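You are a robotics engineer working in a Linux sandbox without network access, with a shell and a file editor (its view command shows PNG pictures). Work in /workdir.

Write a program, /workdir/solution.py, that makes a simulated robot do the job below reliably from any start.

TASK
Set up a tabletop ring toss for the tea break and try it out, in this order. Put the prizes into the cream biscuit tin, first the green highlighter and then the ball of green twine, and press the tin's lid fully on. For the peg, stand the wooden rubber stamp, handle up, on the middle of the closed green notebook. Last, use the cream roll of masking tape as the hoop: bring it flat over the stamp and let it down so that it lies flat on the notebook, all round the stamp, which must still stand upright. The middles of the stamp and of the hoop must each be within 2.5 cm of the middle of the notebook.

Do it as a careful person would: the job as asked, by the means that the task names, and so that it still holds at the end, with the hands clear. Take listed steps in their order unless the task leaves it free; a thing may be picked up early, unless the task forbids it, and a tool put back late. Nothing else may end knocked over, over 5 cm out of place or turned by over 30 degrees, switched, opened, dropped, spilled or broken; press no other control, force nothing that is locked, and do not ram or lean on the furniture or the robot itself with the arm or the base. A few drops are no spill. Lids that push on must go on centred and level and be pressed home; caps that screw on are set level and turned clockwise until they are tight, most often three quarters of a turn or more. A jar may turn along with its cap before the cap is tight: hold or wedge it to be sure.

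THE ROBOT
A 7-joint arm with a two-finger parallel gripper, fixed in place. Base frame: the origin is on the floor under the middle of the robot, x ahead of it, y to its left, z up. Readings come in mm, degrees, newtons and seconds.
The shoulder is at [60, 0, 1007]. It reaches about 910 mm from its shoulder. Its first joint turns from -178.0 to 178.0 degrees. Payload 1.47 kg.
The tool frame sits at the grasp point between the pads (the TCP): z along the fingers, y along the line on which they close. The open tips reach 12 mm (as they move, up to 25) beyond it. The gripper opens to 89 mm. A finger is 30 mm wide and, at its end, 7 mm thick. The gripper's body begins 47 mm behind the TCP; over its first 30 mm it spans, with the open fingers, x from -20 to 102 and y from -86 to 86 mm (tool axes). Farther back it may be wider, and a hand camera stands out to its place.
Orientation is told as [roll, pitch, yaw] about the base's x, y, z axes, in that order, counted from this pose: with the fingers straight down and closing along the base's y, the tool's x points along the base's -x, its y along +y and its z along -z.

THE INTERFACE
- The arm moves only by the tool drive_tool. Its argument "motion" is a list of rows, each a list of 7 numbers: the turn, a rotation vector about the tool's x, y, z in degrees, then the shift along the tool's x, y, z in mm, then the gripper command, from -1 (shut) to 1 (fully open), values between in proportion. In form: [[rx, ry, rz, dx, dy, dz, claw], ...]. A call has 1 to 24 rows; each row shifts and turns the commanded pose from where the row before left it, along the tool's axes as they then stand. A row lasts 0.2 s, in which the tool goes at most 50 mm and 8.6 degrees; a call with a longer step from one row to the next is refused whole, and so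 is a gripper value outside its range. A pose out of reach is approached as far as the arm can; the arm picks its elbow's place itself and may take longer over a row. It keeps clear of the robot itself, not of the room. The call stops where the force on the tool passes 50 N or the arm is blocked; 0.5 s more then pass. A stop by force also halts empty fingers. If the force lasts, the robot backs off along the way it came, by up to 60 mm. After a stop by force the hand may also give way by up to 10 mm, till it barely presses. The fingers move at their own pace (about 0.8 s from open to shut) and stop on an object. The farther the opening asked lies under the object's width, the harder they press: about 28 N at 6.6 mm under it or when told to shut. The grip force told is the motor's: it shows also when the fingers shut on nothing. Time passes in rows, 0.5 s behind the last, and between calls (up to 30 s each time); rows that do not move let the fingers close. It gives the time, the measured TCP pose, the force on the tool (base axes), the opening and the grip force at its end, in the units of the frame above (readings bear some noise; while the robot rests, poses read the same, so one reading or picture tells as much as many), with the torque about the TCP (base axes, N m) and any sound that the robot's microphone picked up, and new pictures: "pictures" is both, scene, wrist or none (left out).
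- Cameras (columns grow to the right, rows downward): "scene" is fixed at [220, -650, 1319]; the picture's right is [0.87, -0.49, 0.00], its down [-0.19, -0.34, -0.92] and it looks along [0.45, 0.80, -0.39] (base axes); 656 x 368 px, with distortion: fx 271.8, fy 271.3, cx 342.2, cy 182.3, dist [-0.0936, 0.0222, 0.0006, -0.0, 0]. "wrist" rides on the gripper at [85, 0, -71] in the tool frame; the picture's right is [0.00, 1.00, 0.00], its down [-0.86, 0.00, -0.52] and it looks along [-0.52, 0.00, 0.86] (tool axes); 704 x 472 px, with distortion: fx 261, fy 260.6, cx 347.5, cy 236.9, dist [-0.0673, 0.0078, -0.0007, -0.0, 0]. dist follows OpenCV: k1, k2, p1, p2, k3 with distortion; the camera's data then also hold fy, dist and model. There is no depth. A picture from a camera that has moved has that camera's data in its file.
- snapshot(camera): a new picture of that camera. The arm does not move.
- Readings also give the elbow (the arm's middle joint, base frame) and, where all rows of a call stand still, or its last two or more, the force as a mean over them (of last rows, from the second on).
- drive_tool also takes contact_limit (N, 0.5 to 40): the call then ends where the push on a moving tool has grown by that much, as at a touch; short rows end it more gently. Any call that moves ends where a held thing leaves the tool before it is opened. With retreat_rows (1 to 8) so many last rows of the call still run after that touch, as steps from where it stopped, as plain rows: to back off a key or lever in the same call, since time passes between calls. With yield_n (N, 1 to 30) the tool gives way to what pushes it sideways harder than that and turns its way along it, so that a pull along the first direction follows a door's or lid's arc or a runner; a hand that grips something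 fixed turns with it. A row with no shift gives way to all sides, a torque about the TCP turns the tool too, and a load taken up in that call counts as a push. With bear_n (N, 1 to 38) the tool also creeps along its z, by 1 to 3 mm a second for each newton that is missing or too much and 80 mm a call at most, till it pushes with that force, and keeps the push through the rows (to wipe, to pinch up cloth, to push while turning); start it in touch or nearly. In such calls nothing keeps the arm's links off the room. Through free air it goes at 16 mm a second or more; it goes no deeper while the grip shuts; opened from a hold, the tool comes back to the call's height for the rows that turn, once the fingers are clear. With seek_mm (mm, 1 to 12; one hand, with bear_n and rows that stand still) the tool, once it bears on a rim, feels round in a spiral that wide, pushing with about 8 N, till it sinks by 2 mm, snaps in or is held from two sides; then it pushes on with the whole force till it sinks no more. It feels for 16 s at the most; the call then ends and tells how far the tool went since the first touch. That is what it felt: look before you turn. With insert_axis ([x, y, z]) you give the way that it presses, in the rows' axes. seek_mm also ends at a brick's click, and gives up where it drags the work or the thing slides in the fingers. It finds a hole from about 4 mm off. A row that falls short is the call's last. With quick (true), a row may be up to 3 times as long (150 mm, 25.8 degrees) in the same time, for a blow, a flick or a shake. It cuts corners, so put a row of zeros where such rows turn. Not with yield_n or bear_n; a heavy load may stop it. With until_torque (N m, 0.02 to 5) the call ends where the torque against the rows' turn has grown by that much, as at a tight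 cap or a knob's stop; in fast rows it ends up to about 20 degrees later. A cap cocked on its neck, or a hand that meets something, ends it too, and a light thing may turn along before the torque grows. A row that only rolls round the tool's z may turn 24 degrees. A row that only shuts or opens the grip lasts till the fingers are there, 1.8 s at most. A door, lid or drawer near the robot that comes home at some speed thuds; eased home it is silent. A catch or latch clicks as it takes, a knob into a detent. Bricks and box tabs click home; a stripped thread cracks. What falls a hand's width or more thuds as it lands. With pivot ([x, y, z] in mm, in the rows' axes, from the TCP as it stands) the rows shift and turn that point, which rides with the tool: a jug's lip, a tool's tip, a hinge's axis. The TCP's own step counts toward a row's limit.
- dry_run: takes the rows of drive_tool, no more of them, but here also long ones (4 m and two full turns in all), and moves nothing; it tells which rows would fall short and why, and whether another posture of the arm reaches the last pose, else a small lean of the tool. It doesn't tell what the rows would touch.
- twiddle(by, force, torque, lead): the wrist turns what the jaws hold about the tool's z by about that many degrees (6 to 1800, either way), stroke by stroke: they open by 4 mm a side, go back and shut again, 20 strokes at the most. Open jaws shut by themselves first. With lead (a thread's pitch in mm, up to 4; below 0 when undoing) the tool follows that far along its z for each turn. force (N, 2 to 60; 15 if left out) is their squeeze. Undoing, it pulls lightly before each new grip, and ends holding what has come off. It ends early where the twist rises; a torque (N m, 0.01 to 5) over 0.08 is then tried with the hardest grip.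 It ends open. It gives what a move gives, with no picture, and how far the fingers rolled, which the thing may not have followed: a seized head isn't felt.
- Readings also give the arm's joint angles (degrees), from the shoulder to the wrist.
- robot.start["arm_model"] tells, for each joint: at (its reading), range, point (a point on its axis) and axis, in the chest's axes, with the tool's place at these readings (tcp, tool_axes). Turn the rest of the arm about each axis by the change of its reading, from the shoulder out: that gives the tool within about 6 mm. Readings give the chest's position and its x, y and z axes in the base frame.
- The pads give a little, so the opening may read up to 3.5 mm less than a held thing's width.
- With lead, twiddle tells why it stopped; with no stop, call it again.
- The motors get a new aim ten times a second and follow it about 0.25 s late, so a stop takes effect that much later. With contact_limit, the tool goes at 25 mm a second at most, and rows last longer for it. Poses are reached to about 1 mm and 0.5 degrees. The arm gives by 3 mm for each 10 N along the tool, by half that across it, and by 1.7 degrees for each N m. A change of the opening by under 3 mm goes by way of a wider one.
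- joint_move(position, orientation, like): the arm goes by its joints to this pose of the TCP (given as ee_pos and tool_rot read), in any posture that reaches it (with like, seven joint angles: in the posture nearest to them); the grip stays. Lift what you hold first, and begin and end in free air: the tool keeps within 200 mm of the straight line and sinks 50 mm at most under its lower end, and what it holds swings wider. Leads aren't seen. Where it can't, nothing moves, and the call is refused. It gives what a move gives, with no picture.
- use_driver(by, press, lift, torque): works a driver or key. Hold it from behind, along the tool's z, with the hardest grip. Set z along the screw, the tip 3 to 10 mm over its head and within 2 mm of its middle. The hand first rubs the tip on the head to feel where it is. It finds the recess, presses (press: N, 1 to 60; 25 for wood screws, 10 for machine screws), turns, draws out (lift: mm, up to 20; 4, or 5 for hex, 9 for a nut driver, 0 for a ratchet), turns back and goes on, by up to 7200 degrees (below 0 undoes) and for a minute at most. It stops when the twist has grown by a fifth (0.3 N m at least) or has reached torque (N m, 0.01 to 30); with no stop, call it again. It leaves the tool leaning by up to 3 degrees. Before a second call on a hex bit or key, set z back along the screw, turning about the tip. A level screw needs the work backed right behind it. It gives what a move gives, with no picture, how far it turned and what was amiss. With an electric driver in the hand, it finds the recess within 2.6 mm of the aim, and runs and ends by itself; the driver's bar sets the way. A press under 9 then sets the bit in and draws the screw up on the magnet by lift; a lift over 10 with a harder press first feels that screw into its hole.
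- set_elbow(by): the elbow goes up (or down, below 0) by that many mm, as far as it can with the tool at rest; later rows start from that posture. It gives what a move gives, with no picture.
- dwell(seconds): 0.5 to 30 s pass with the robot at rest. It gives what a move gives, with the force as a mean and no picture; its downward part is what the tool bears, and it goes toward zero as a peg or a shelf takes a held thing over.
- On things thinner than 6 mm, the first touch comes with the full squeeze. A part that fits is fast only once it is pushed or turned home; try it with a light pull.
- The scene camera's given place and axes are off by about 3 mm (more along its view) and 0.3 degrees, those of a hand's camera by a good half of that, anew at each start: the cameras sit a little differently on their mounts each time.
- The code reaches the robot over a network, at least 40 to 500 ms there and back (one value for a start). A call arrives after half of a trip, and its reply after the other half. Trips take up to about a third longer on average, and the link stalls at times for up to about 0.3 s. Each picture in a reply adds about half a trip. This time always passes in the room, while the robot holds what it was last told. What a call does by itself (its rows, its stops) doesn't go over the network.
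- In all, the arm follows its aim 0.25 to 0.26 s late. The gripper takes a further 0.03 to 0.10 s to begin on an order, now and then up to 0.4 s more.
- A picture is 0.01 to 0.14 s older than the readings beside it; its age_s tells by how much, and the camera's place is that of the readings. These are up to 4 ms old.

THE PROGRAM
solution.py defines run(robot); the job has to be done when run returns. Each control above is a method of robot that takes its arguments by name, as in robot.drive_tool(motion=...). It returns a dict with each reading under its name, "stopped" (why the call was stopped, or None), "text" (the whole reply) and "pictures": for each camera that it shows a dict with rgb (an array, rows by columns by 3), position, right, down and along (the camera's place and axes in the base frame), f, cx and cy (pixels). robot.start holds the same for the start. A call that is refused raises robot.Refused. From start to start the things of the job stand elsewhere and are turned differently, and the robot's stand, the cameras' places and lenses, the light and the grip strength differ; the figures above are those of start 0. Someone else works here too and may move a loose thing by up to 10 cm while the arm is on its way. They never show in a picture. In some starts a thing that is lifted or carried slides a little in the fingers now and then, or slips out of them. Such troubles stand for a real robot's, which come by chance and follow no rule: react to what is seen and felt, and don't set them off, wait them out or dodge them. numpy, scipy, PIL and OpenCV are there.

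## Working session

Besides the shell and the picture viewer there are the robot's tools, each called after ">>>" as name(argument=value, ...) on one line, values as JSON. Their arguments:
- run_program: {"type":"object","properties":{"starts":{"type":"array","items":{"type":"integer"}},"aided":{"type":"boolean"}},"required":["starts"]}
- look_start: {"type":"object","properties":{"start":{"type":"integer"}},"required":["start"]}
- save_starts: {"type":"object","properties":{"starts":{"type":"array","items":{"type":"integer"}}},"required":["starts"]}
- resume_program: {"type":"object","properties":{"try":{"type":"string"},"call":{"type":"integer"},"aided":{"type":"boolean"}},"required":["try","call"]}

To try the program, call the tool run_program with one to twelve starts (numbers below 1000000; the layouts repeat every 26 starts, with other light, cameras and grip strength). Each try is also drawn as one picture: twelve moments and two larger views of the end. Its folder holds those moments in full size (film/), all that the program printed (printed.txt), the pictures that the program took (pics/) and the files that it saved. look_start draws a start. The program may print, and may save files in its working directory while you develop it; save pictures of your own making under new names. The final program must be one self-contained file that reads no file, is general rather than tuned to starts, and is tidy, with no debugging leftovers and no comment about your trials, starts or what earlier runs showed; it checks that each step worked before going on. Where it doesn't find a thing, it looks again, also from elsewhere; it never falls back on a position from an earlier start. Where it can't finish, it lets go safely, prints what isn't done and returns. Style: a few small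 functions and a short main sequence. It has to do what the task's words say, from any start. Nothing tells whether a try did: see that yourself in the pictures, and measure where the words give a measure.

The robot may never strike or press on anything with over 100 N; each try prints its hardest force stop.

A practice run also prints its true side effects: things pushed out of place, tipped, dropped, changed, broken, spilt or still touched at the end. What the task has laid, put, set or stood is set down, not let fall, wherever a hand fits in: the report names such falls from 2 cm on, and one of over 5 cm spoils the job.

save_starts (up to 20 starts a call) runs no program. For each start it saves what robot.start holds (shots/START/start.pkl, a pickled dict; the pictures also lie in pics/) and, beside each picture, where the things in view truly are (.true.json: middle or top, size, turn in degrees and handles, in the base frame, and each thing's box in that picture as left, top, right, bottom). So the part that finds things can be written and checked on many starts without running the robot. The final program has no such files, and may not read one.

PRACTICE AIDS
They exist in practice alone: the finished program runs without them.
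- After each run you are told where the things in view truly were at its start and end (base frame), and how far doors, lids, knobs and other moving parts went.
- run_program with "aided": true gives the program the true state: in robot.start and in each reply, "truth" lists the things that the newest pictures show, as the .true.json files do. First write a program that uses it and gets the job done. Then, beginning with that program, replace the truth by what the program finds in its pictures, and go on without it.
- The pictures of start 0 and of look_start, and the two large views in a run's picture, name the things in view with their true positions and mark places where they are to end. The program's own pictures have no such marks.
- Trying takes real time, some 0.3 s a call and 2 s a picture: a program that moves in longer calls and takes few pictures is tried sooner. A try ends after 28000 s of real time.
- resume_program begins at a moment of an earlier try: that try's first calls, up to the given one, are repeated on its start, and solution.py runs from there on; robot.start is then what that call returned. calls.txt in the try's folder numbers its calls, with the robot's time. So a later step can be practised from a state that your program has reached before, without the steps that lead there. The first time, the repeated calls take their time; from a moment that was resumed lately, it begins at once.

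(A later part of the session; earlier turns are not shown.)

>>> run_program(starts=[2103,41])

```text
start 2103: the program ran to its end; ended at 258 s after 144 calls; force stops 0; side effects: none; picture: runs/038_start2103/film.png
truly, at the start (base frame, mm): highlighter middle [170.0, 366.0, 758.0], turned -126.0 degrees; biscuit tin middle [419.0, 489.0, 792.0], turned -150.0 degrees; ball of twine middle [261.0, 338.0, 785.0], turned -41.0 degrees; rubber stamp middle [762.0, 275.0, 789.0], turned -45.0 degrees; notebook middle [503.0, 250.0, 756.0], turned 140.0 degrees; masking tape middle [661.0, -81.0, 762.0], turned -165.0 degrees; desk fan vanes middle [695.0, 568.0, 1015.0], turned to -0.0 degrees (shut 0.0, open 180.0)
truly, at the end (base frame, mm): biscuit tin middle [419.0, 493.0, 792.0], turned -150.0 degrees; rubber stamp middle [500.0, 252.0, 802.0], turned 2.0 degrees; notebook middle [503.0, 250.0, 756.0], turned 140.0 degrees; masking tape middle [500.0, 253.0, 775.0], turned -152.0 degrees; lid middle [419.0, 493.0, 838.0], turned -16.0 degrees; order card middle [707.0, 212.0, 750.0], turned -43.0 degrees; desk fan speed dial middle [675.0, 548.0, 797.0], turned to 0.0 degrees (shut 0.0, open 120.0); ink pad middle [816.0, 102.0, 757.0], turned -45.0 degrees; round sticker middle [843.0, 282.0, 751.0], turned -45.0 degrees
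truly, parts that move: desk fan vanes turns from 0 (shut) to 180 (open) degrees: -0 at the start, -0 to -0 on the way, -0 at the end; top green box blank left dust flap turns from 90 (shut) to 0 (open) degrees: 0 at the start, 0 to 0 on the way, 0 at the end; green box blank left dust flap turns from 90 (shut) to 0 (open) degrees: 0 at the start, 0 to 0 on the way, 0 at the end; desk fan speed dial turns from 0 (shut) to 120 (open) degrees: 0 at the start, 0 to 0 on the way, 0 at the end; green box blank left dust flap turns from 90 (shut) to 0 (open) degrees: 0 at the start, 0 to 0 on the way, 0 at the end; top green box blank tuck flap turns from 90 (shut) to 0 (open) degrees: -0.1 at the start, -0.1 to -0.1 on the way, -0.1 at the end; green box blank tuck flap turns from 90 (shut) to 0 (open) degrees: -0.1 at the start, -0.1 to -0.1 on the way, -0.1 at the end; green box blank tuck flap turns from 90 (shut) to 0 (open) degrees: 0 at the start, 0 to 0 on the way, 0 at the end
Mishap: stopped in row 8: the held thing left the tool; the commanded pose is now the measured one
The ring toss is set up and tried out.

start 41: the program ran to its end; ended at 221 s after 128 calls; force stops 0; side effects: none; picture: runs/038_start41/film.png
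truly, at the start (base frame, mm): highlighter middle [196.0, 431.0, 758.0], turned -116.0 degrees; biscuit tin middle [431.0, 559.0, 792.0], turned -45.0 degrees; ball of twine middle [324.0, 342.0, 785.0], turned -153.0 degrees; rubber stamp middle [610.0, 509.0, 789.0], turned -45.0 degrees; notebook middle [444.0, 211.0, 756.0], turned -42.0 degrees; masking tape middle [621.0, 331.0, 762.0], turned -68.0 degrees; lid middle [169.0, 608.0, 767.0], turned -45.0 degrees
truly, at the end (base frame, mm): biscuit tin middle [431.0, 562.0, 792.0], turned -45.0 degrees; rubber stamp middle [447.0, 211.0, 802.0], turned -15.0 degrees; notebook middle [444.0, 211.0, 756.0], turned -42.0 degrees; masking tape middle [447.0, 211.0, 775.0], turned -112.0 degrees; order card middle [742.0, 248.0, 750.0], turned -43.0 degrees; lid middle [431.0, 562.0, 838.0], turned -75.0 degrees
truly, parts that move: top green box blank tuck flap turns from 90 (shut) to 0 (open) degrees: -0.1 at the start, -0.1 to -0.1 on the way, -0.1 at the end; green box blank tuck flap turns from 90 (shut) to 0 (open) degrees: 0 at the start, 0 to 0 on the way, 0 at the end; green box blank tuck flap turns from 90 (shut) to 0 (open) degrees: 0 at the start, 0 to 0 on the way, 0 at the end; desk fan speed dial turns from 0 (shut) to 120 (open) degrees: 0 at the start, 0 to 0 on the way, 0 at the end; top green box blank lid turns from 90 (shut) to 0 (open) degrees: 0 at the start, 0 to 0 on the way, 0 at the end; desk fan vanes turns from 0 (shut) to 180 (open) degrees: -0 at the start, -0 to -0 on the way, -0 at the end; top green box blank left dust flap turns from 90 (shut) to 0 (open) degrees: 0 at the start, 0 to 0 on the way, 0 at the end; green box blank left dust flap turns from 90 (shut) to 0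 (open) degrees: 0 at the start, 0 to 0 on the way, 0 at the end
The ring toss is set up and tried out.
```

>>> run_program(starts=[3001,3002,3004,3007,3008,3011,3013,3015,3016,3018,3021,3023])

```text
start 3001: the program ran to its end; ended at 260 s after 163 calls; force stops 0; side effects: none; picture: runs/039_start3001/film.png
truly, at the start (base frame, mm): highlighter middle [472.0, 34.0, 758.0], turned -93.0 degrees; biscuit tin middle [726.0, 59.0, 792.0], turned -163.0 degrees; ball of twine middle [532.0, 151.0, 785.0], turned 176.0 degrees; rubber stamp middle [879.0, -79.0, 789.0], turned -90.0 degrees; notebook middle [571.0, -238.0, 756.0], turned 13.0 degrees; masking tape middle [496.0, -543.0, 762.0], turned 31.0 degrees
truly, at the end (base frame, mm): biscuit tin middle [725.0, 60.0, 792.0], turned -163.0 degrees; rubber stamp middle [571.0, -238.0, 802.0], turned -60.0 degrees; notebook middle [571.0, -238.0, 756.0], turned 13.0 degrees; masking tape middle [571.0, -237.0, 775.0], turned 29.0 degrees; order card middle [750.0, -350.0, 750.0], turned -88.0 degrees; lid middle [725.0, 60.0, 838.0], turned 125.0 degrees; ink pad middle [749.0, -505.0, 757.0], turned -90.0 degrees
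truly, parts that move: top green box blank left dust flap turns from 90 (shut) to 0 (open) degrees: 0 at the start, 0 to 0 on the way, 0 at the end; desk fan speed dial turns from 0 (shut) to 120 (open) degrees: 0 at the start, 0 to 0 on the way, 0 at the end; top green box blank tuck flap turns from 90 (shut) to 0 (open) degrees: -0.1 at the start, -0.1 to -0.1 on the way, -0.1 at the end; green box blank tuck flap turns from 90 (shut) to 0 (open) degrees: -0.1 at the start, -0.1 to -0.1 on the way, -0.1 at the end; green box blank tuck flap turns from 90 (shut) to 0 (open) degrees: 0 at the start, 0 to 0 on the way, 0 at the end; green box blank tuck flap turns from 90 (shut) to 0 (open) degrees: 0 at the start, 0 to 0 on the way, 0 at the end; green box blank tuck flap turns from 90 (shut) to 0 (open) degrees: -0 at the start, -0 to -0 on the way, -0 at the end; desk fan vanes turns from 0 (shut) to 180 (open) degrees: -0 at the start, -0 to -0 on the way, -0 at the end
Mishap: stopped in row 2: the held thing left the tool; the commanded pose is now the measured one
The ring toss is set up and tried out.

start 3002: the program ran to its end; ended at 388 s after 219 calls; force stops 0; side effects: none; picture: runs/039_start3002/film.png
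truly, at the start (base frame, mm): highlighter middle [260.0, 359.0, 758.0], turned -148.0 degrees; biscuit tin middle [457.0, 489.0, 792.0], turned -50.0 degrees; ball of twine middle [344.0, 315.0, 785.0], turned -94.0 degrees; rubber stamp middle [747.0, 291.0, 789.0], turned -45.0 degrees; notebook middle [477.0, 198.0, 756.0], turned -32.0 degrees; masking tape middle [685.0, -104.0, 762.0], turned 23.0 degrees
truly, at the end (base frame, mm): biscuit tin middle [459.0, 491.0, 792.0], turned -50.0 degrees; rubber stamp middle [480.0, 199.0, 802.0], turned -15.0 degrees; notebook middle [477.0, 198.0, 756.0], turned -32.0 degrees; masking tape middle [479.0, 199.0, 775.0], turned 14.0 degrees; order card middle [707.0, 212.0, 750.0], turned -43.0 degrees; lid middle [459.0, 491.0, 838.0], turned -99.0 degrees; ink pad middle [816.0, 102.0, 757.0], turned -45.0 degrees
truly, parts that move: desk fan speed dial turns from 0 (shut) to 120 (open) degrees: 0 at the start, 0 to 0 on the way, 0 at the end; desk fan vanes turns from 0 (shut) to 180 (open) degrees: -0 at the start, -0 to -0 on the way, -0 at the end; top green box blank left dust flap turns from 90 (shut) to 0 (open) degrees: 0 at the start, 0 to 0 on the way, 0 at the end; top green box blank tuck flap turns from 90 (shut) to 0 (open) degrees: -0.1 at the start, -0.1 to -0.1 on the way, -0.1 at the end; top green box blank left back hook flap turns from 90 (shut) to 0 (open) degrees: -0 at the start, -0 to -0 on the way, -0 at the end; green box blank left back hook flap turns from 90 (shut) to 0 (open) degrees: -0 at the start, -0 to -0 on the way, -0 at the end; green box blank tuck flap turns from 90 (shut) to 0 (open) degrees: 0 at the start, -0.1 to 0 on the way, -0.1 at the end; green box blank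 left dust flap turns from 90 (shut) to 0 (open) degrees: 0 at the start, 0 to 0 on the way, 0 at the end
Mishap: the twine is no longer where it was
Mishap: stopped in row 2: the held thing left the tool; the commanded pose is now the measured one
Mishap: stopped in row 9: the held thing left the tool; the commanded pose is now the measured one
Mishap: stopped in row 1: the held thing left the tool; the commanded pose is now the measured one
Mishap: stopped in row 13: the held thing left the tool; the commanded pose is now the measured one
The ring toss is set up and tried out.

start 3004: the program ran to its end; ended at 270 s after 148 calls; force stops 0; side effects: none; picture: runs/039_start3004/film.png
truly, at the start (base frame, mm): highlighter middle [278.0, 356.0, 758.0], turned 35.0 degrees; biscuit tin middle [466.0, 523.0, 792.0], turned -45.0 degrees; ball of twine middle [332.0, 296.0, 785.0], turned -34.0 degrees; rubber stamp middle [694.0, 162.0, 789.0], turned -45.0 degrees; notebook middle [541.0, 257.0, 756.0], turned -62.0 degrees; masking tape middle [764.0, -113.0, 762.0], turned 18.0 degrees
truly, at the end (base frame, mm): biscuit tin middle [466.0, 523.0, 792.0], turned -45.0 degrees; rubber stamp middle [544.0, 253.0, 802.0], turned 1.0 degrees; notebook middle [541.0, 257.0, 756.0], turned -62.0 degrees; masking tape middle [544.0, 254.0, 775.0], turned 28.0 degrees; lid middle [466.0, 523.0, 838.0], turned -6.0 degrees; order card middle [778.0, 212.0, 750.0], turned -43.0 degrees; desk fan speed dial middle [746.0, 548.0, 797.0], turned to 0.0 degrees (shut 0.0, open 120.0)
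truly, parts that move: top green box blank left dust flap turns from 90 (shut) to 0 (open) degrees: 0 at the start, 0 to 0 on the way, 0 at the end; top green box blank tuck flap turns from 90 (shut) to 0 (open) degrees: -0.1 at the start, -0.1 to -0.1 on the way, -0.1 at the end; green box blank tuck flap turns from 90 (shut) to 0 (open) degrees: -0.1 at the start, -0.1 to -0.1 on the way, -0.1 at the end; green box blank tuck flap turns from 90 (shut) to 0 (open) degrees: 0 at the start, 0 to 0 on the way, 0 at the end; green box blank tuck flap turns from 90 (shut) to 0 (open) degrees: 0 at the start, 0 to 0 on the way, 0 at the end; green box blank tuck flap turns from 90 (shut) to 0 (open) degrees: -0 at the start, -0 to -0 on the way, -0 at the end; desk fan speed dial turns from 0 (shut) to 120 (open) degrees: 0 at the start, 0 to 0 on the way, 0 at the end; top green box blank left back hook flap turns from 90 (shut) to 0 (open) degrees: -0 at the start, -0 to -0 on the way, -0 at the end
Mishap: stopped in row 8: the held thing left the tool; the commanded pose is now the measured one
The ring toss is set up and tried out.

start 3007: the program ran to its end; ended at 265 s after 124 calls; force stops 0; side effects: none; picture: runs/039_start3007/film.png
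truly, at the start (base frame, mm): highlighter middle [312.0, 417.0, 758.0], turned -166.0 degrees; biscuit tin middle [466.0, 523.0, 792.0], turned -45.0 degrees; ball of twine middle [360.0, 332.0, 785.0], turned -45.0 degrees; rubber stamp middle [564.0, 361.0, 789.0], turned -45.0 degrees; notebook middle [504.0, 190.0, 756.0], turned -177.0 degrees; masking tape middle [723.0, -74.0, 762.0], turned 55.0 degrees; lid middle [205.0, 573.0, 767.0], turned -45.0 degrees
truly, at the end (base frame, mm): biscuit tin middle [464.0, 524.0, 792.0], turned -45.0 degrees; rubber stamp middle [501.0, 193.0, 802.0], turned -13.0 degrees; notebook middle [504.0, 190.0, 756.0], turned -177.0 degrees; masking tape middle [502.0, 194.0, 775.0], turned 49.0 degrees; lid middle [464.0, 524.0, 838.0], turned -130.0 degrees; order card middle [778.0, 212.0, 750.0], turned -43.0 degrees
truly, parts that move: top green box blank left dust flap turns from 90 (shut) to 0 (open) degrees: 0 at the start, 0 to 0 on the way, 0 at the end; top green box blank tuck flap turns from 90 (shut) to 0 (open) degrees: -0.1 at the start, -0.1 to -0.1 on the way, -0.1 at the end; green box blank tuck flap turns from 90 (shut) to 0 (open) degrees: -0.1 at the start, -0.1 to -0.1 on the way, -0.1 at the end; green box blank tuck flap turns from 90 (shut) to 0 (open) degrees: 0 at the start, 0 to 0 on the way, 0 at the end; green box blank tuck flap turns from 90 (shut) to 0 (open) degrees: 0 at the start, 0 to 0 on the way, 0 at the end; green box blank tuck flap turns from 90 (shut) to 0 (open) degrees: -0 at the start, -0 to -0 on the way, -0 at the end; desk fan speed dial turns from 0 (shut) to 120 (open) degrees: 0 at the start, 0 to 0 on the way, 0 at the end; green box blank tuck flap turns from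 90 (shut) to 0 (open) degrees: 0 at the start, 0 to 0 on the way, 0 at the end
The ring toss is set up and tried out.

start 3008: the program ran to its end; ended at 243 s after 120 calls; force stops 0; side effects: none; picture: runs/039_start3008/film.png
truly, at the start (base frame, mm): highlighter middle [410.0, 439.0, 758.0], turned -4.0 degrees; biscuit tin middle [619.0, 362.0, 792.0], turned 24.0 degrees; ball of twine middle [354.0, 355.0, 785.0], turned 110.0 degrees; rubber stamp middle [738.0, -16.0, 789.0], turned -90.0 degrees; notebook middle [388.0, 155.0, 756.0], turned 4.0 degrees; masking tape middle [429.0, -209.0, 762.0], turned 147.0 degrees; order card middle [600.0, -50.0, 750.0], turned -88.0 degrees
truly, at the end (base frame, mm): biscuit tin middle [617.0, 361.0, 792.0], turned 24.0 degrees; rubber stamp middle [389.0, 154.0, 802.0], turned -29.0 degrees; notebook middle [388.0, 155.0, 756.0], turned 4.0 degrees; masking tape middle [390.0, 155.0, 775.0], turned 158.0 degrees; lid middle [617.0, 361.0, 838.0], turned 11.0 degrees; order card middle [600.0, -50.0, 750.0], turned -88.0 degrees
truly, parts that move: desk fan vanes turns from 0 (shut) to 180 (open) degrees: -0 at the start, -0 to -0 on the way, -0 at the end; desk fan speed dial turns from 0 (shut) to 120 (open) degrees: 0 at the start, 0 to 0 on the way, 0 at the end; top green box blank left dust flap turns from 90 (shut) to 0 (open) degrees: 0 at the start, 0 to 0 on the way, 0 at the end; top green box blank left back hook flap turns from 90 (shut) to 0 (open) degrees: -0 at the start, -0 to -0 on the way, -0 at the end; green box blank left back hook flap turns from 90 (shut) to 0 (open) degrees: -0 at the start, -0 to -0 on the way, -0 at the end; top green box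 blank tuck flap turns from 90 (shut) to 0 (open) degrees: -0.1 at the start, -0.1 to -0.1 on the way, -0.1 at the end; green box blank left back hook flap turns from 90 (shut) to 0 (open) degrees: -0 at the start, -0 to -0 on the way, -0 at the end; green box blank left dust flap turns from 90 (shut) to 0 (open) degrees: 0 at the start, 0 to 0 on the way, 0 at the end
The ring toss is set up and tried out.

start 3011: the program ran to its end; ended at 270 s after 136 calls; force stops 0; side effects: none; picture: runs/039_start3011/film.png
truly, at the start (base frame, mm): highlighter middle [168.0, 408.0, 758.0], turned -32.0 degrees; biscuit tin middle [402.0, 528.0, 792.0], turned 133.0 degrees; ball of twine middle [273.0, 332.0, 785.0], turned -33.0 degrees; rubber stamp middle [612.0, 496.0, 789.0], turned -45.0 degrees; notebook middle [491.0, 298.0, 756.0], turned 114.0 degrees; masking tape middle [771.0, 11.0, 762.0], turned -156.0 degrees; desk fan vanes middle [731.0, 603.0, 1015.0], turned to -0.0 degrees (shut 0.0, open 180.0); order card middle [742.0, 247.0, 750.0], turned -43.0 degrees
truly, at the end (base frame, mm): biscuit tin middle [402.0, 529.0, 792.0], turned 133.0 degrees; rubber stamp middle [490.0, 301.0, 802.0], turned -15.0 degrees; notebook middle [491.0, 298.0, 756.0], turned 114.0 degrees; masking tape middle [490.0, 301.0, 775.0], turned -168.0 degrees; lid middle [402.0, 529.0, 838.0], turned 56.0 degrees; order card middle [742.0, 247.0, 750.0], turned -43.0 degrees; desk fan speed dial middle [710.0, 583.0, 797.0], turned to 0.0 degrees (shut 0.0, open 120.0)
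truly, parts that move: desk fan vanes turns from 0 (shut) to 180 (open) degrees: -0 at the start, -0 to -0 on the way, -0 at the end; top green box blank left dust flap turns from 90 (shut) to 0 (open) degrees: 0 at the start, 0 to 0 on the way, 0 at the end; top green box blank tuck flap turns from 90 (shut) to 0 (open) degrees: -0.1 at the start, -0.1 to -0.1 on the way, -0.1 at the end; green box blank tuck flap turns from 90 (shut) to 0 (open) degrees: 0 at the start, 0 to 0 on the way, 0 at the end; green box blank tuck flap turns from 90 (shut) to 0 (open) degrees: -0 at the start, -0 to -0 on the way, -0 at the end; desk fan speed dial turns from 0 (shut) to 120 (open) degrees: 0 at the start, 0 to 0 on the way, 0 at the end; green box blank tuck flap turns from 90 (shut) to 0 (open) degrees: 0 at the start, 0 to 0 on the way, 0 at the end; top green box blank lid turns from 90 (shut) to 0 (open) degrees: 0 at the start, 0 to 0 on the way, 0 at the end
The ring toss is set up and tried out.

start 3013: the program ran to its end; ended at 256 s after 146 calls; force stops 0; side effects: none; picture: runs/039_start3013/film.png
truly, at the start (base frame, mm): highlighter middle [170.0, 366.0, 758.0], turned -126.0 degrees; biscuit tin middle [419.0, 489.0, 792.0], turned -150.0 degrees; ball of twine middle [261.0, 338.0, 785.0], turned -41.0 degrees; rubber stamp middle [762.0, 275.0, 789.0], turned -45.0 degrees; notebook middle [503.0, 250.0, 756.0], turned 140.0 degrees; masking tape middle [661.0, -81.0, 762.0], turned -165.0 degrees; lid middle [134.0, 573.0, 767.0], turned -45.0 degrees
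truly, at the end (base frame, mm): biscuit tin middle [420.0, 491.0, 792.0], turned -150.0 degrees; rubber stamp middle [500.0, 255.0, 802.0], turned -2.0 degrees; notebook middle [503.0, 250.0, 756.0], turned 140.0 degrees; masking tape middle [498.0, 253.0, 775.0], turned -172.0 degrees; lid middle [420.0, 491.0, 837.0], turned -136.0 degrees; order card middle [707.0, 212.0, 750.0], turned -43.0 degrees; desk fan speed dial middle [675.0, 548.0, 797.0], turned to 0.0 degrees (shut 0.0, open 120.0); ink pad middle [816.0, 102.0, 757.0], turned -45.0 degrees; round sticker middle [843.0, 282.0, 751.0], turned -45.0 degrees
truly, parts that move: desk fan speed dial turns from 0 (shut) to 120 (open) degrees: 0 at the start, 0 to 0 on the way, 0 at the end; top green box blank left dust flap turns from 90 (shut) to 0 (open) degrees: 0 at the start, 0 to 0 on the way, 0 at the end; green box blank left dust flap turns from 90 (shut) to 0 (open) degrees: 0 at the start, 0 to 0 on the way, 0 at the end; green box blank left dust flap turns from 90 (shut) to 0 (open) degrees: 0 at the start, 0 to 0 on the way, 0 at the end; desk fan vanes turns from 0 (shut) to 180 (open) degrees: -0 at the start, -0 to -0 on the way, -0 at the end; top green box blank tuck flap turns from 90 (shut) to 0 (open) degrees: -0.1 at the start, -0.1 to -0.1 on the way, -0.1 at the end; green box blank tuck flap turns from 90 (shut) to 0 (open) degrees: -0.1 at the start, -0.1 to -0.1 on the way, -0.1 at the end; green box blank tuck flap turns from 90 (shut) to 0 (open) degrees: 0 at the start, 0 to 0 on the way, 0 at the end
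Mishap: stopped in row 15: the held thing left the tool; the commanded pose is now the measured one
The ring toss is set up and tried out.

start 3015: the program ran to its end; ended at 301 s after 167 calls; force stops 0; side effects: none; picture: runs/039_start3015/film.png
truly, at the start (base frame, mm): highlighter middle [251.0, 450.0, 758.0], turned -11.0 degrees; biscuit tin middle [396.0, 523.0, 792.0], turned -45.0 degrees; ball of twine middle [339.0, 350.0, 785.0], turned -2.0 degrees; rubber stamp middle [600.0, 496.0, 789.0], turned -45.0 degrees; notebook middle [456.0, 189.0, 756.0], turned -45.0 degrees; masking tape middle [676.0, 75.0, 762.0], turned 134.0 degrees; lid middle [134.0, 573.0, 767.0], turned -45.0 degrees
truly, at the end (base frame, mm): biscuit tin middle [399.0, 526.0, 792.0], turned -46.0 degrees; rubber stamp middle [460.0, 187.0, 802.0], turned -14.0 degrees; notebook middle [456.0, 189.0, 756.0], turned -45.0 degrees; masking tape middle [459.0, 188.0, 775.0], turned 97.0 degrees; order card middle [707.0, 212.0, 750.0], turned -43.0 degrees; lid middle [399.0, 526.0, 838.0], turned -8.0 degrees; ink pad middle [816.0, 102.0, 757.0], turned -45.0 degrees
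truly, parts that move: top green box blank left dust flap turns from 90 (shut) to 0 (open) degrees: 0 at the start, 0 to 0 on the way, 0 at the end; top green box blank tuck flap turns from 90 (shut) to 0 (open) degrees: -0.1 at the start, -0.1 to -0.1 on the way, -0.1 at the end; desk fan speed dial turns from 0 (shut) to 120 (open) degrees: 0 at the start, 0 to 0 on the way, 0 at the end; green box blank tuck flap turns from 90 (shut) to 0 (open) degrees: 0 at the start, 0 to 0 on the way, 0 at the end; green box blank tuck flap turns from 90 (shut) to 0 (open) degrees: 0 at the start, 0 to 0 on the way, 0 at the end; green box blank tuck flap turns from 90 (shut) to 0 (open) degrees: -0 at the start, -0 to -0 on the way, -0 at the end; top green box blank left back hook flap turns from 90 (shut) to 0 (open) degrees: -0 at the start, -0 to -0 on the way, -0 at the end; green box blank left back hook flap turns from 90 (shut) to 0 (open) degrees: -0 at the start, -0 to -0 on the way, -0 at the end
Mishap: stopped in row 9: the held thing left the tool; the commanded pose is now the measured one
Mishap: the tape is no longer where it was
Mishap: stopped in row 10: the held thing left the tool; the commanded pose is now the measured one
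The ring toss is set up and tried out.

start 3016: the program ran to its end; ended at 250 s after 120 calls; force stops 0; side effects: none; picture: runs/039_start3016/film.png
truly, at the start (base frame, mm): highlighter middle [238.0, 385.0, 758.0], turned -172.0 degrees; biscuit tin middle [435.0, 517.0, 792.0], turned -123.0 degrees; ball of twine middle [360.0, 335.0, 785.0], turned -15.0 degrees; rubber stamp middle [720.0, 354.0, 789.0], turned -45.0 degrees; notebook middle [539.0, 303.0, 756.0], turned -48.0 degrees; masking tape middle [579.0, 59.0, 762.0], turned 112.0 degrees; lid middle [169.0, 608.0, 767.0], turned -45.0 degrees
truly, at the end (base frame, mm): biscuit tin middle [437.0, 518.0, 792.0], turned -123.0 degrees; rubber stamp middle [542.0, 304.0, 802.0], turned -2.0 degrees; notebook middle [539.0, 303.0, 756.0], turned -48.0 degrees; masking tape middle [542.0, 303.0, 775.0], turned 104.0 degrees; lid middle [437.0, 518.0, 837.0], turned 55.0 degrees; order card middle [742.0, 248.0, 750.0], turned -43.0 degrees; desk fan speed dial middle [710.0, 583.0, 797.0], turned to 0.0 degrees (shut 0.0, open 120.0); ink pad middle [851.0, 138.0, 757.0], turned -45.0 degrees; round sticker middle [879.0, 318.0, 751.0], turned -45.0 degrees; desk fan vanes middle [730.0, 604.0, 1015.0], turned to -0.0 degrees (shut 0.0, open 180.0)
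truly, parts that move: top green box blank left dust flap turns from 90 (shut) to 0 (open) degrees: 0 at the start, 0 to 0 on the way, 0 at the end; green box blank left dust flap turns from 90 (shut) to 0 (open) degrees: 0 at the start, 0 to 0 on the way, 0 at the end; green box blank left dust flap turns from 90 (shut) to 0 (open) degrees: 0 at the start, 0 to 0 on the way, 0 at the end; desk fan speed dial turns from 0 (shut) to 120 (open) degrees: 0 at the start, 0 to 0 on the way, 0 at the end; top green box blank tuck flap turns from 90 (shut) to 0 (open) degrees: -0.1 at the start, -0.1 to -0.1 on the way, -0.1 at the end; green box blank tuck flap turns from 90 (shut) to 0 (open) degrees: -0.1 at the start, -0.1 to -0.1 on the way, -0.1 at the end; green box blank tuck flap turns from 90 (shut) to 0 (open) degrees: 0 at the start, 0 to 0 on the way, 0 at the end; green box blank tuck flap turns from 90 (shut) to 0 (open) degrees: 0 at the start, 0 to 0 on the way, 0 at the end
The ring toss is set up and tried out.

start 3018: the program ran to its end; ended at 240 s after 144 calls; force stops 0; side effects: none; picture: runs/039_start3018/film.png
truly, at the start (base frame, mm): highlighter middle [187.0, 380.0, 758.0], turned 37.0 degrees; biscuit tin middle [422.0, 476.0, 792.0], turned -39.0 degrees; ball of twine middle [273.0, 366.0, 785.0], turned 45.0 degrees; rubber stamp middle [543.0, 361.0, 789.0], turned -45.0 degrees; notebook middle [463.0, 189.0, 756.0], turned -138.0 degrees; masking tape middle [668.0, -100.0, 762.0], turned -180.0 degrees; desk fan vanes middle [695.0, 568.0, 1015.0], turned to -0.0 degrees (shut 0.0, open 180.0); order card middle [707.0, 212.0, 750.0], turned -43.0 degrees; desk fan speed dial middle [675.0, 548.0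, 797.0], turned to 0.0 degrees (shut 0.0, open 120.0)
truly, at the end (base frame, mm): biscuit tin middle [421.0, 474.0, 792.0], turned -38.0 degrees; rubber stamp middle [463.0, 186.0, 802.0], turned -119.0 degrees; notebook middle [463.0, 189.0, 756.0], turned -138.0 degrees; masking tape middle [462.0, 187.0, 775.0], turned -115.0 degrees; lid middle [421.0, 474.0, 838.0], turned -120.0 degrees; order card middle [707.0, 212.0, 750.0], turned -43.0 degrees; ink pad middle [816.0, 102.0, 757.0], turned -45.0 degrees
truly, parts that move: desk fan vanes turns from 0 (shut) to 180 (open) degrees: -0 at the start, -0 to -0 on the way, -0 at the end; desk fan speed dial turns from 0 (shut) to 120 (open) degrees: 0 at the start, 0 to 0 on the way, 0 at the end; top green box blank left dust flap turns from 90 (shut) to 0 (open) degrees: 0 at the start, 0 to 0 on the way, 0 at the end; green box blank left dust flap turns from 90 (shut) to 0 (open) degrees: 0 at the start, 0 to 0 on the way, 0 at the end; green box blank left dust flap turns from 90 (shut) to 0 (open) degrees: 0 at the start, 0 to 0 on the way, 0 at the end; top green box blank tuck flap turns from 90 (shut) to 0 (open) degrees: -0.1 at the start, -0.1 to -0.1 on the way, -0.1 at the end; green box blank tuck flap turns from 90 (shut) to 0 (open) degrees: -0.1 at the start, -0.1 to -0.1 on the way, -0.1 at the end; green box blank tuck flap turns from 90 (shut) to 0 (open) degrees: 0 at the start, 0 to 0 on the way, 0 at the end
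Mishap: the tape is no longer where it was
The ring toss is set up and tried out.

start 3021: the program ran to its end; ended at 208 s after 127 calls; force stops 0; side effects: none; picture: runs/039_start3021/film.png
truly, at the start (base frame, mm): highlighter middle [272.0, 402.0, 758.0], turned 26.0 degrees; biscuit tin middle [431.0, 559.0, 792.0], turned -45.0 degrees; ball of twine middle [411.0, 356.0, 785.0], turned -50.0 degrees; rubber stamp middle [612.0, 358.0, 789.0], turned -45.0 degrees; notebook middle [600.0, 182.0, 756.0], turned 36.0 degrees; masking tape middle [740.0, 2.0, 762.0], turned 66.0 degrees; desk fan vanes middle [731.0, 603.0, 1015.0], turned to -0.0 degrees (shut 0.0, open 180.0)
truly, at the end (base frame, mm): biscuit tin middle [432.0, 561.0, 792.0], turned -45.0 degrees; rubber stamp middle [602.0, 184.0, 802.0], turned -16.0 degrees; notebook middle [600.0, 182.0, 756.0], turned 36.0 degrees; masking tape middle [601.0, 183.0, 775.0], turned 48.0 degrees; order card middle [742.0, 247.0, 750.0], turned -43.0 degrees; ink pad middle [851.0, 137.0, 757.0], turned -45.0 degrees; ink pad lid middle [902.0, 188.0, 752.0], turned to 180.0 degrees (shut 0.0, open 180.0); round sticker middle [879.0, 317.0, 751.0], turned -45.0 degrees; lid middle [432.0, 561.0, 838.0], turned 56.0 degrees; round sticker middle [906.0, 291.0, 751.0], turned -45.0 degrees; backing card of the stickers middle [919.0, 304.0, 750.0], turned -45.0 degrees; round sticker middle [933.0, 264.0, 751.0], turned -45.0 degrees
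truly, parts that move: desk fan vanes turns from 0 (shut) to 180 (open) degrees: -0 at the start, -0 to -0 on the way, -0 at the end; top green box blank tuck flap turns from 90 (shut) to 0 (open) degrees: -0.1 at the start, -0.1 to -0.1 on the way, -0.1 at the end; desk fan speed dial turns from 0 (shut) to 120 (open) degrees: 0 at the start, 0 to 0 on the way, 0 at the end; green box blank tuck flap turns from 90 (shut) to 0 (open) degrees: 0 at the start, 0 to 0 on the way, 0 at the end; green box blank tuck flap turns from 90 (shut) to 0 (open) degrees: 0 at the start, 0 to 0 on the way, 0 at the end; top green box blank lid turns from 90 (shut) to 0 (open) degrees: 0 at the start, 0 to 0 on the way, 0 at the end; top green box blank back wall turns from 90 (shut) to 0 (open) degrees: -0 at the start, -0 to -0 on the way, -0 at the end; top green box blank right dust flap turns from 90 (shut) to 0 (open) degrees: -0 at the start, -0 to -0 on the way, -0 at the end
The ring toss is set up and tried out.

start 3023: the program ran to its end; ended at 239 s after 135 calls; force stops 0; side effects: none; picture: runs/039_start3023/film.png
truly, at the start (base frame, mm): highlighter middle [235.0, 392.0, 758.0], turned 34.0 degrees; biscuit tin middle [428.0, 463.0, 792.0], turned -38.0 degrees; ball of twine middle [314.0, 289.0, 785.0], turned -159.0 degrees; rubber stamp middle [594.0, 519.0, 789.0], turned -45.0 degrees; notebook middle [491.0, 200.0, 756.0], turned 118.0 degrees; masking tape middle [741.0, -92.0, 762.0], turned -44.0 degrees
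truly, at the end (base frame, mm): biscuit tin middle [429.0, 464.0, 792.0], turned -38.0 degrees; rubber stamp middle [490.0, 202.0, 802.0], turned -15.0 degrees; notebook middle [491.0, 200.0, 756.0], turned 118.0 degrees; masking tape middle [491.0, 203.0, 775.0], turned -52.0 degrees; lid middle [429.0, 464.0, 838.0], turned -33.0 degrees; order card middle [742.0, 177.0, 750.0], turned -43.0 degrees
truly, parts that move: top green box blank left dust flap turns from 90 (shut) to 0 (open) degrees: 0 at the start, 0 to 0 on the way, 0 at the end; top green box blank tuck flap turns from 90 (shut) to 0 (open) degrees: -0.1 at the start, -0.1 to -0.1 on the way, -0.1 at the end; green box blank tuck flap turns from 90 (shut) to 0 (open) degrees: -0.1 at the start, -0.1 to -0.1 on the way, -0.1 at the end; desk fan speed dial turns from 0 (shut) to 120 (open) degrees: 0 at the start, 0 to 0 on the way, 0 at the end; green box blank tuck flap turns from 90 (shut) to 0 (open) degrees: 0 at the start, 0 to 0 on the way, 0 at the end; green box blank tuck flap turns from 90 (shut) to 0 (open) degrees: 0 at the start, 0 to 0 on the way, 0 at the end; green box blank tuck flap turns from 90 (shut) to 0 (open) degrees: -0 at the start, -0 to -0 on the way, -0 at the end; top green box blank left back hook flap turns from 90 (shut) to 0 (open) degrees: -0 at the start, -0 to -0 on the way, -0 at the end
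The ring toss is set up and tried out.
```

```bash
cd /workdir && python3 /tmp/sheet.py 039 '{3001:(726,59),3002:(457,489),3004:(466,523),3007:(466,523),3008:(619,362),3011:(402,528),3013:(419,489),3015:(396,523),3016:(435,517),3018:(422,476),3021:(431,559),3023:(428,463)}'
cat > /tmp/slips.py <<'E'
# the last wrist picture before each recovery (joint_move after the first), and the next two
import sys,glob,cv2,numpy as np
rows=[]
for run in sys.argv[1:]:
    d=glob.glob(f'/workdir/runs/{run}')[0]; pics=sorted(glob.glob(d+'/pics/*wrist.png'))[1:]; n=0
    for l in open(d+'/calls.txt'):
        w=l.split()
        if w[3]=='snapshot': n+=1
        if w[3]=='joint_move' and n:
            row=[]
            for p in (pics+pics[-1:]*3)[n-1:n+2]:
                t=cv2.resize(cv2.imread(p),(176,118),interpolation=cv2.INTER_AREA); cv2.putText(t,run[9:]+' '+w[1],(3,13),0,0.45,(0,255,255),1); row.append(t)
            rows.append(np.hstack(row))
if len(rows)%2: rows.append(rows[0]*0)
cv2.imwrite('/workdir/v/strip.png',np.vstack([np.hstack([rows[i],np.full((118,12,3),255,np.uint8),rows[i+1]]) for i in range(0,len(rows),2)]))
E
python3 /tmp/slips.py 038_start2103 039_start3001 039_start3002 039_start3004 039_start3013 039_start3015 039_start3018
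```

```text
(no output)
```

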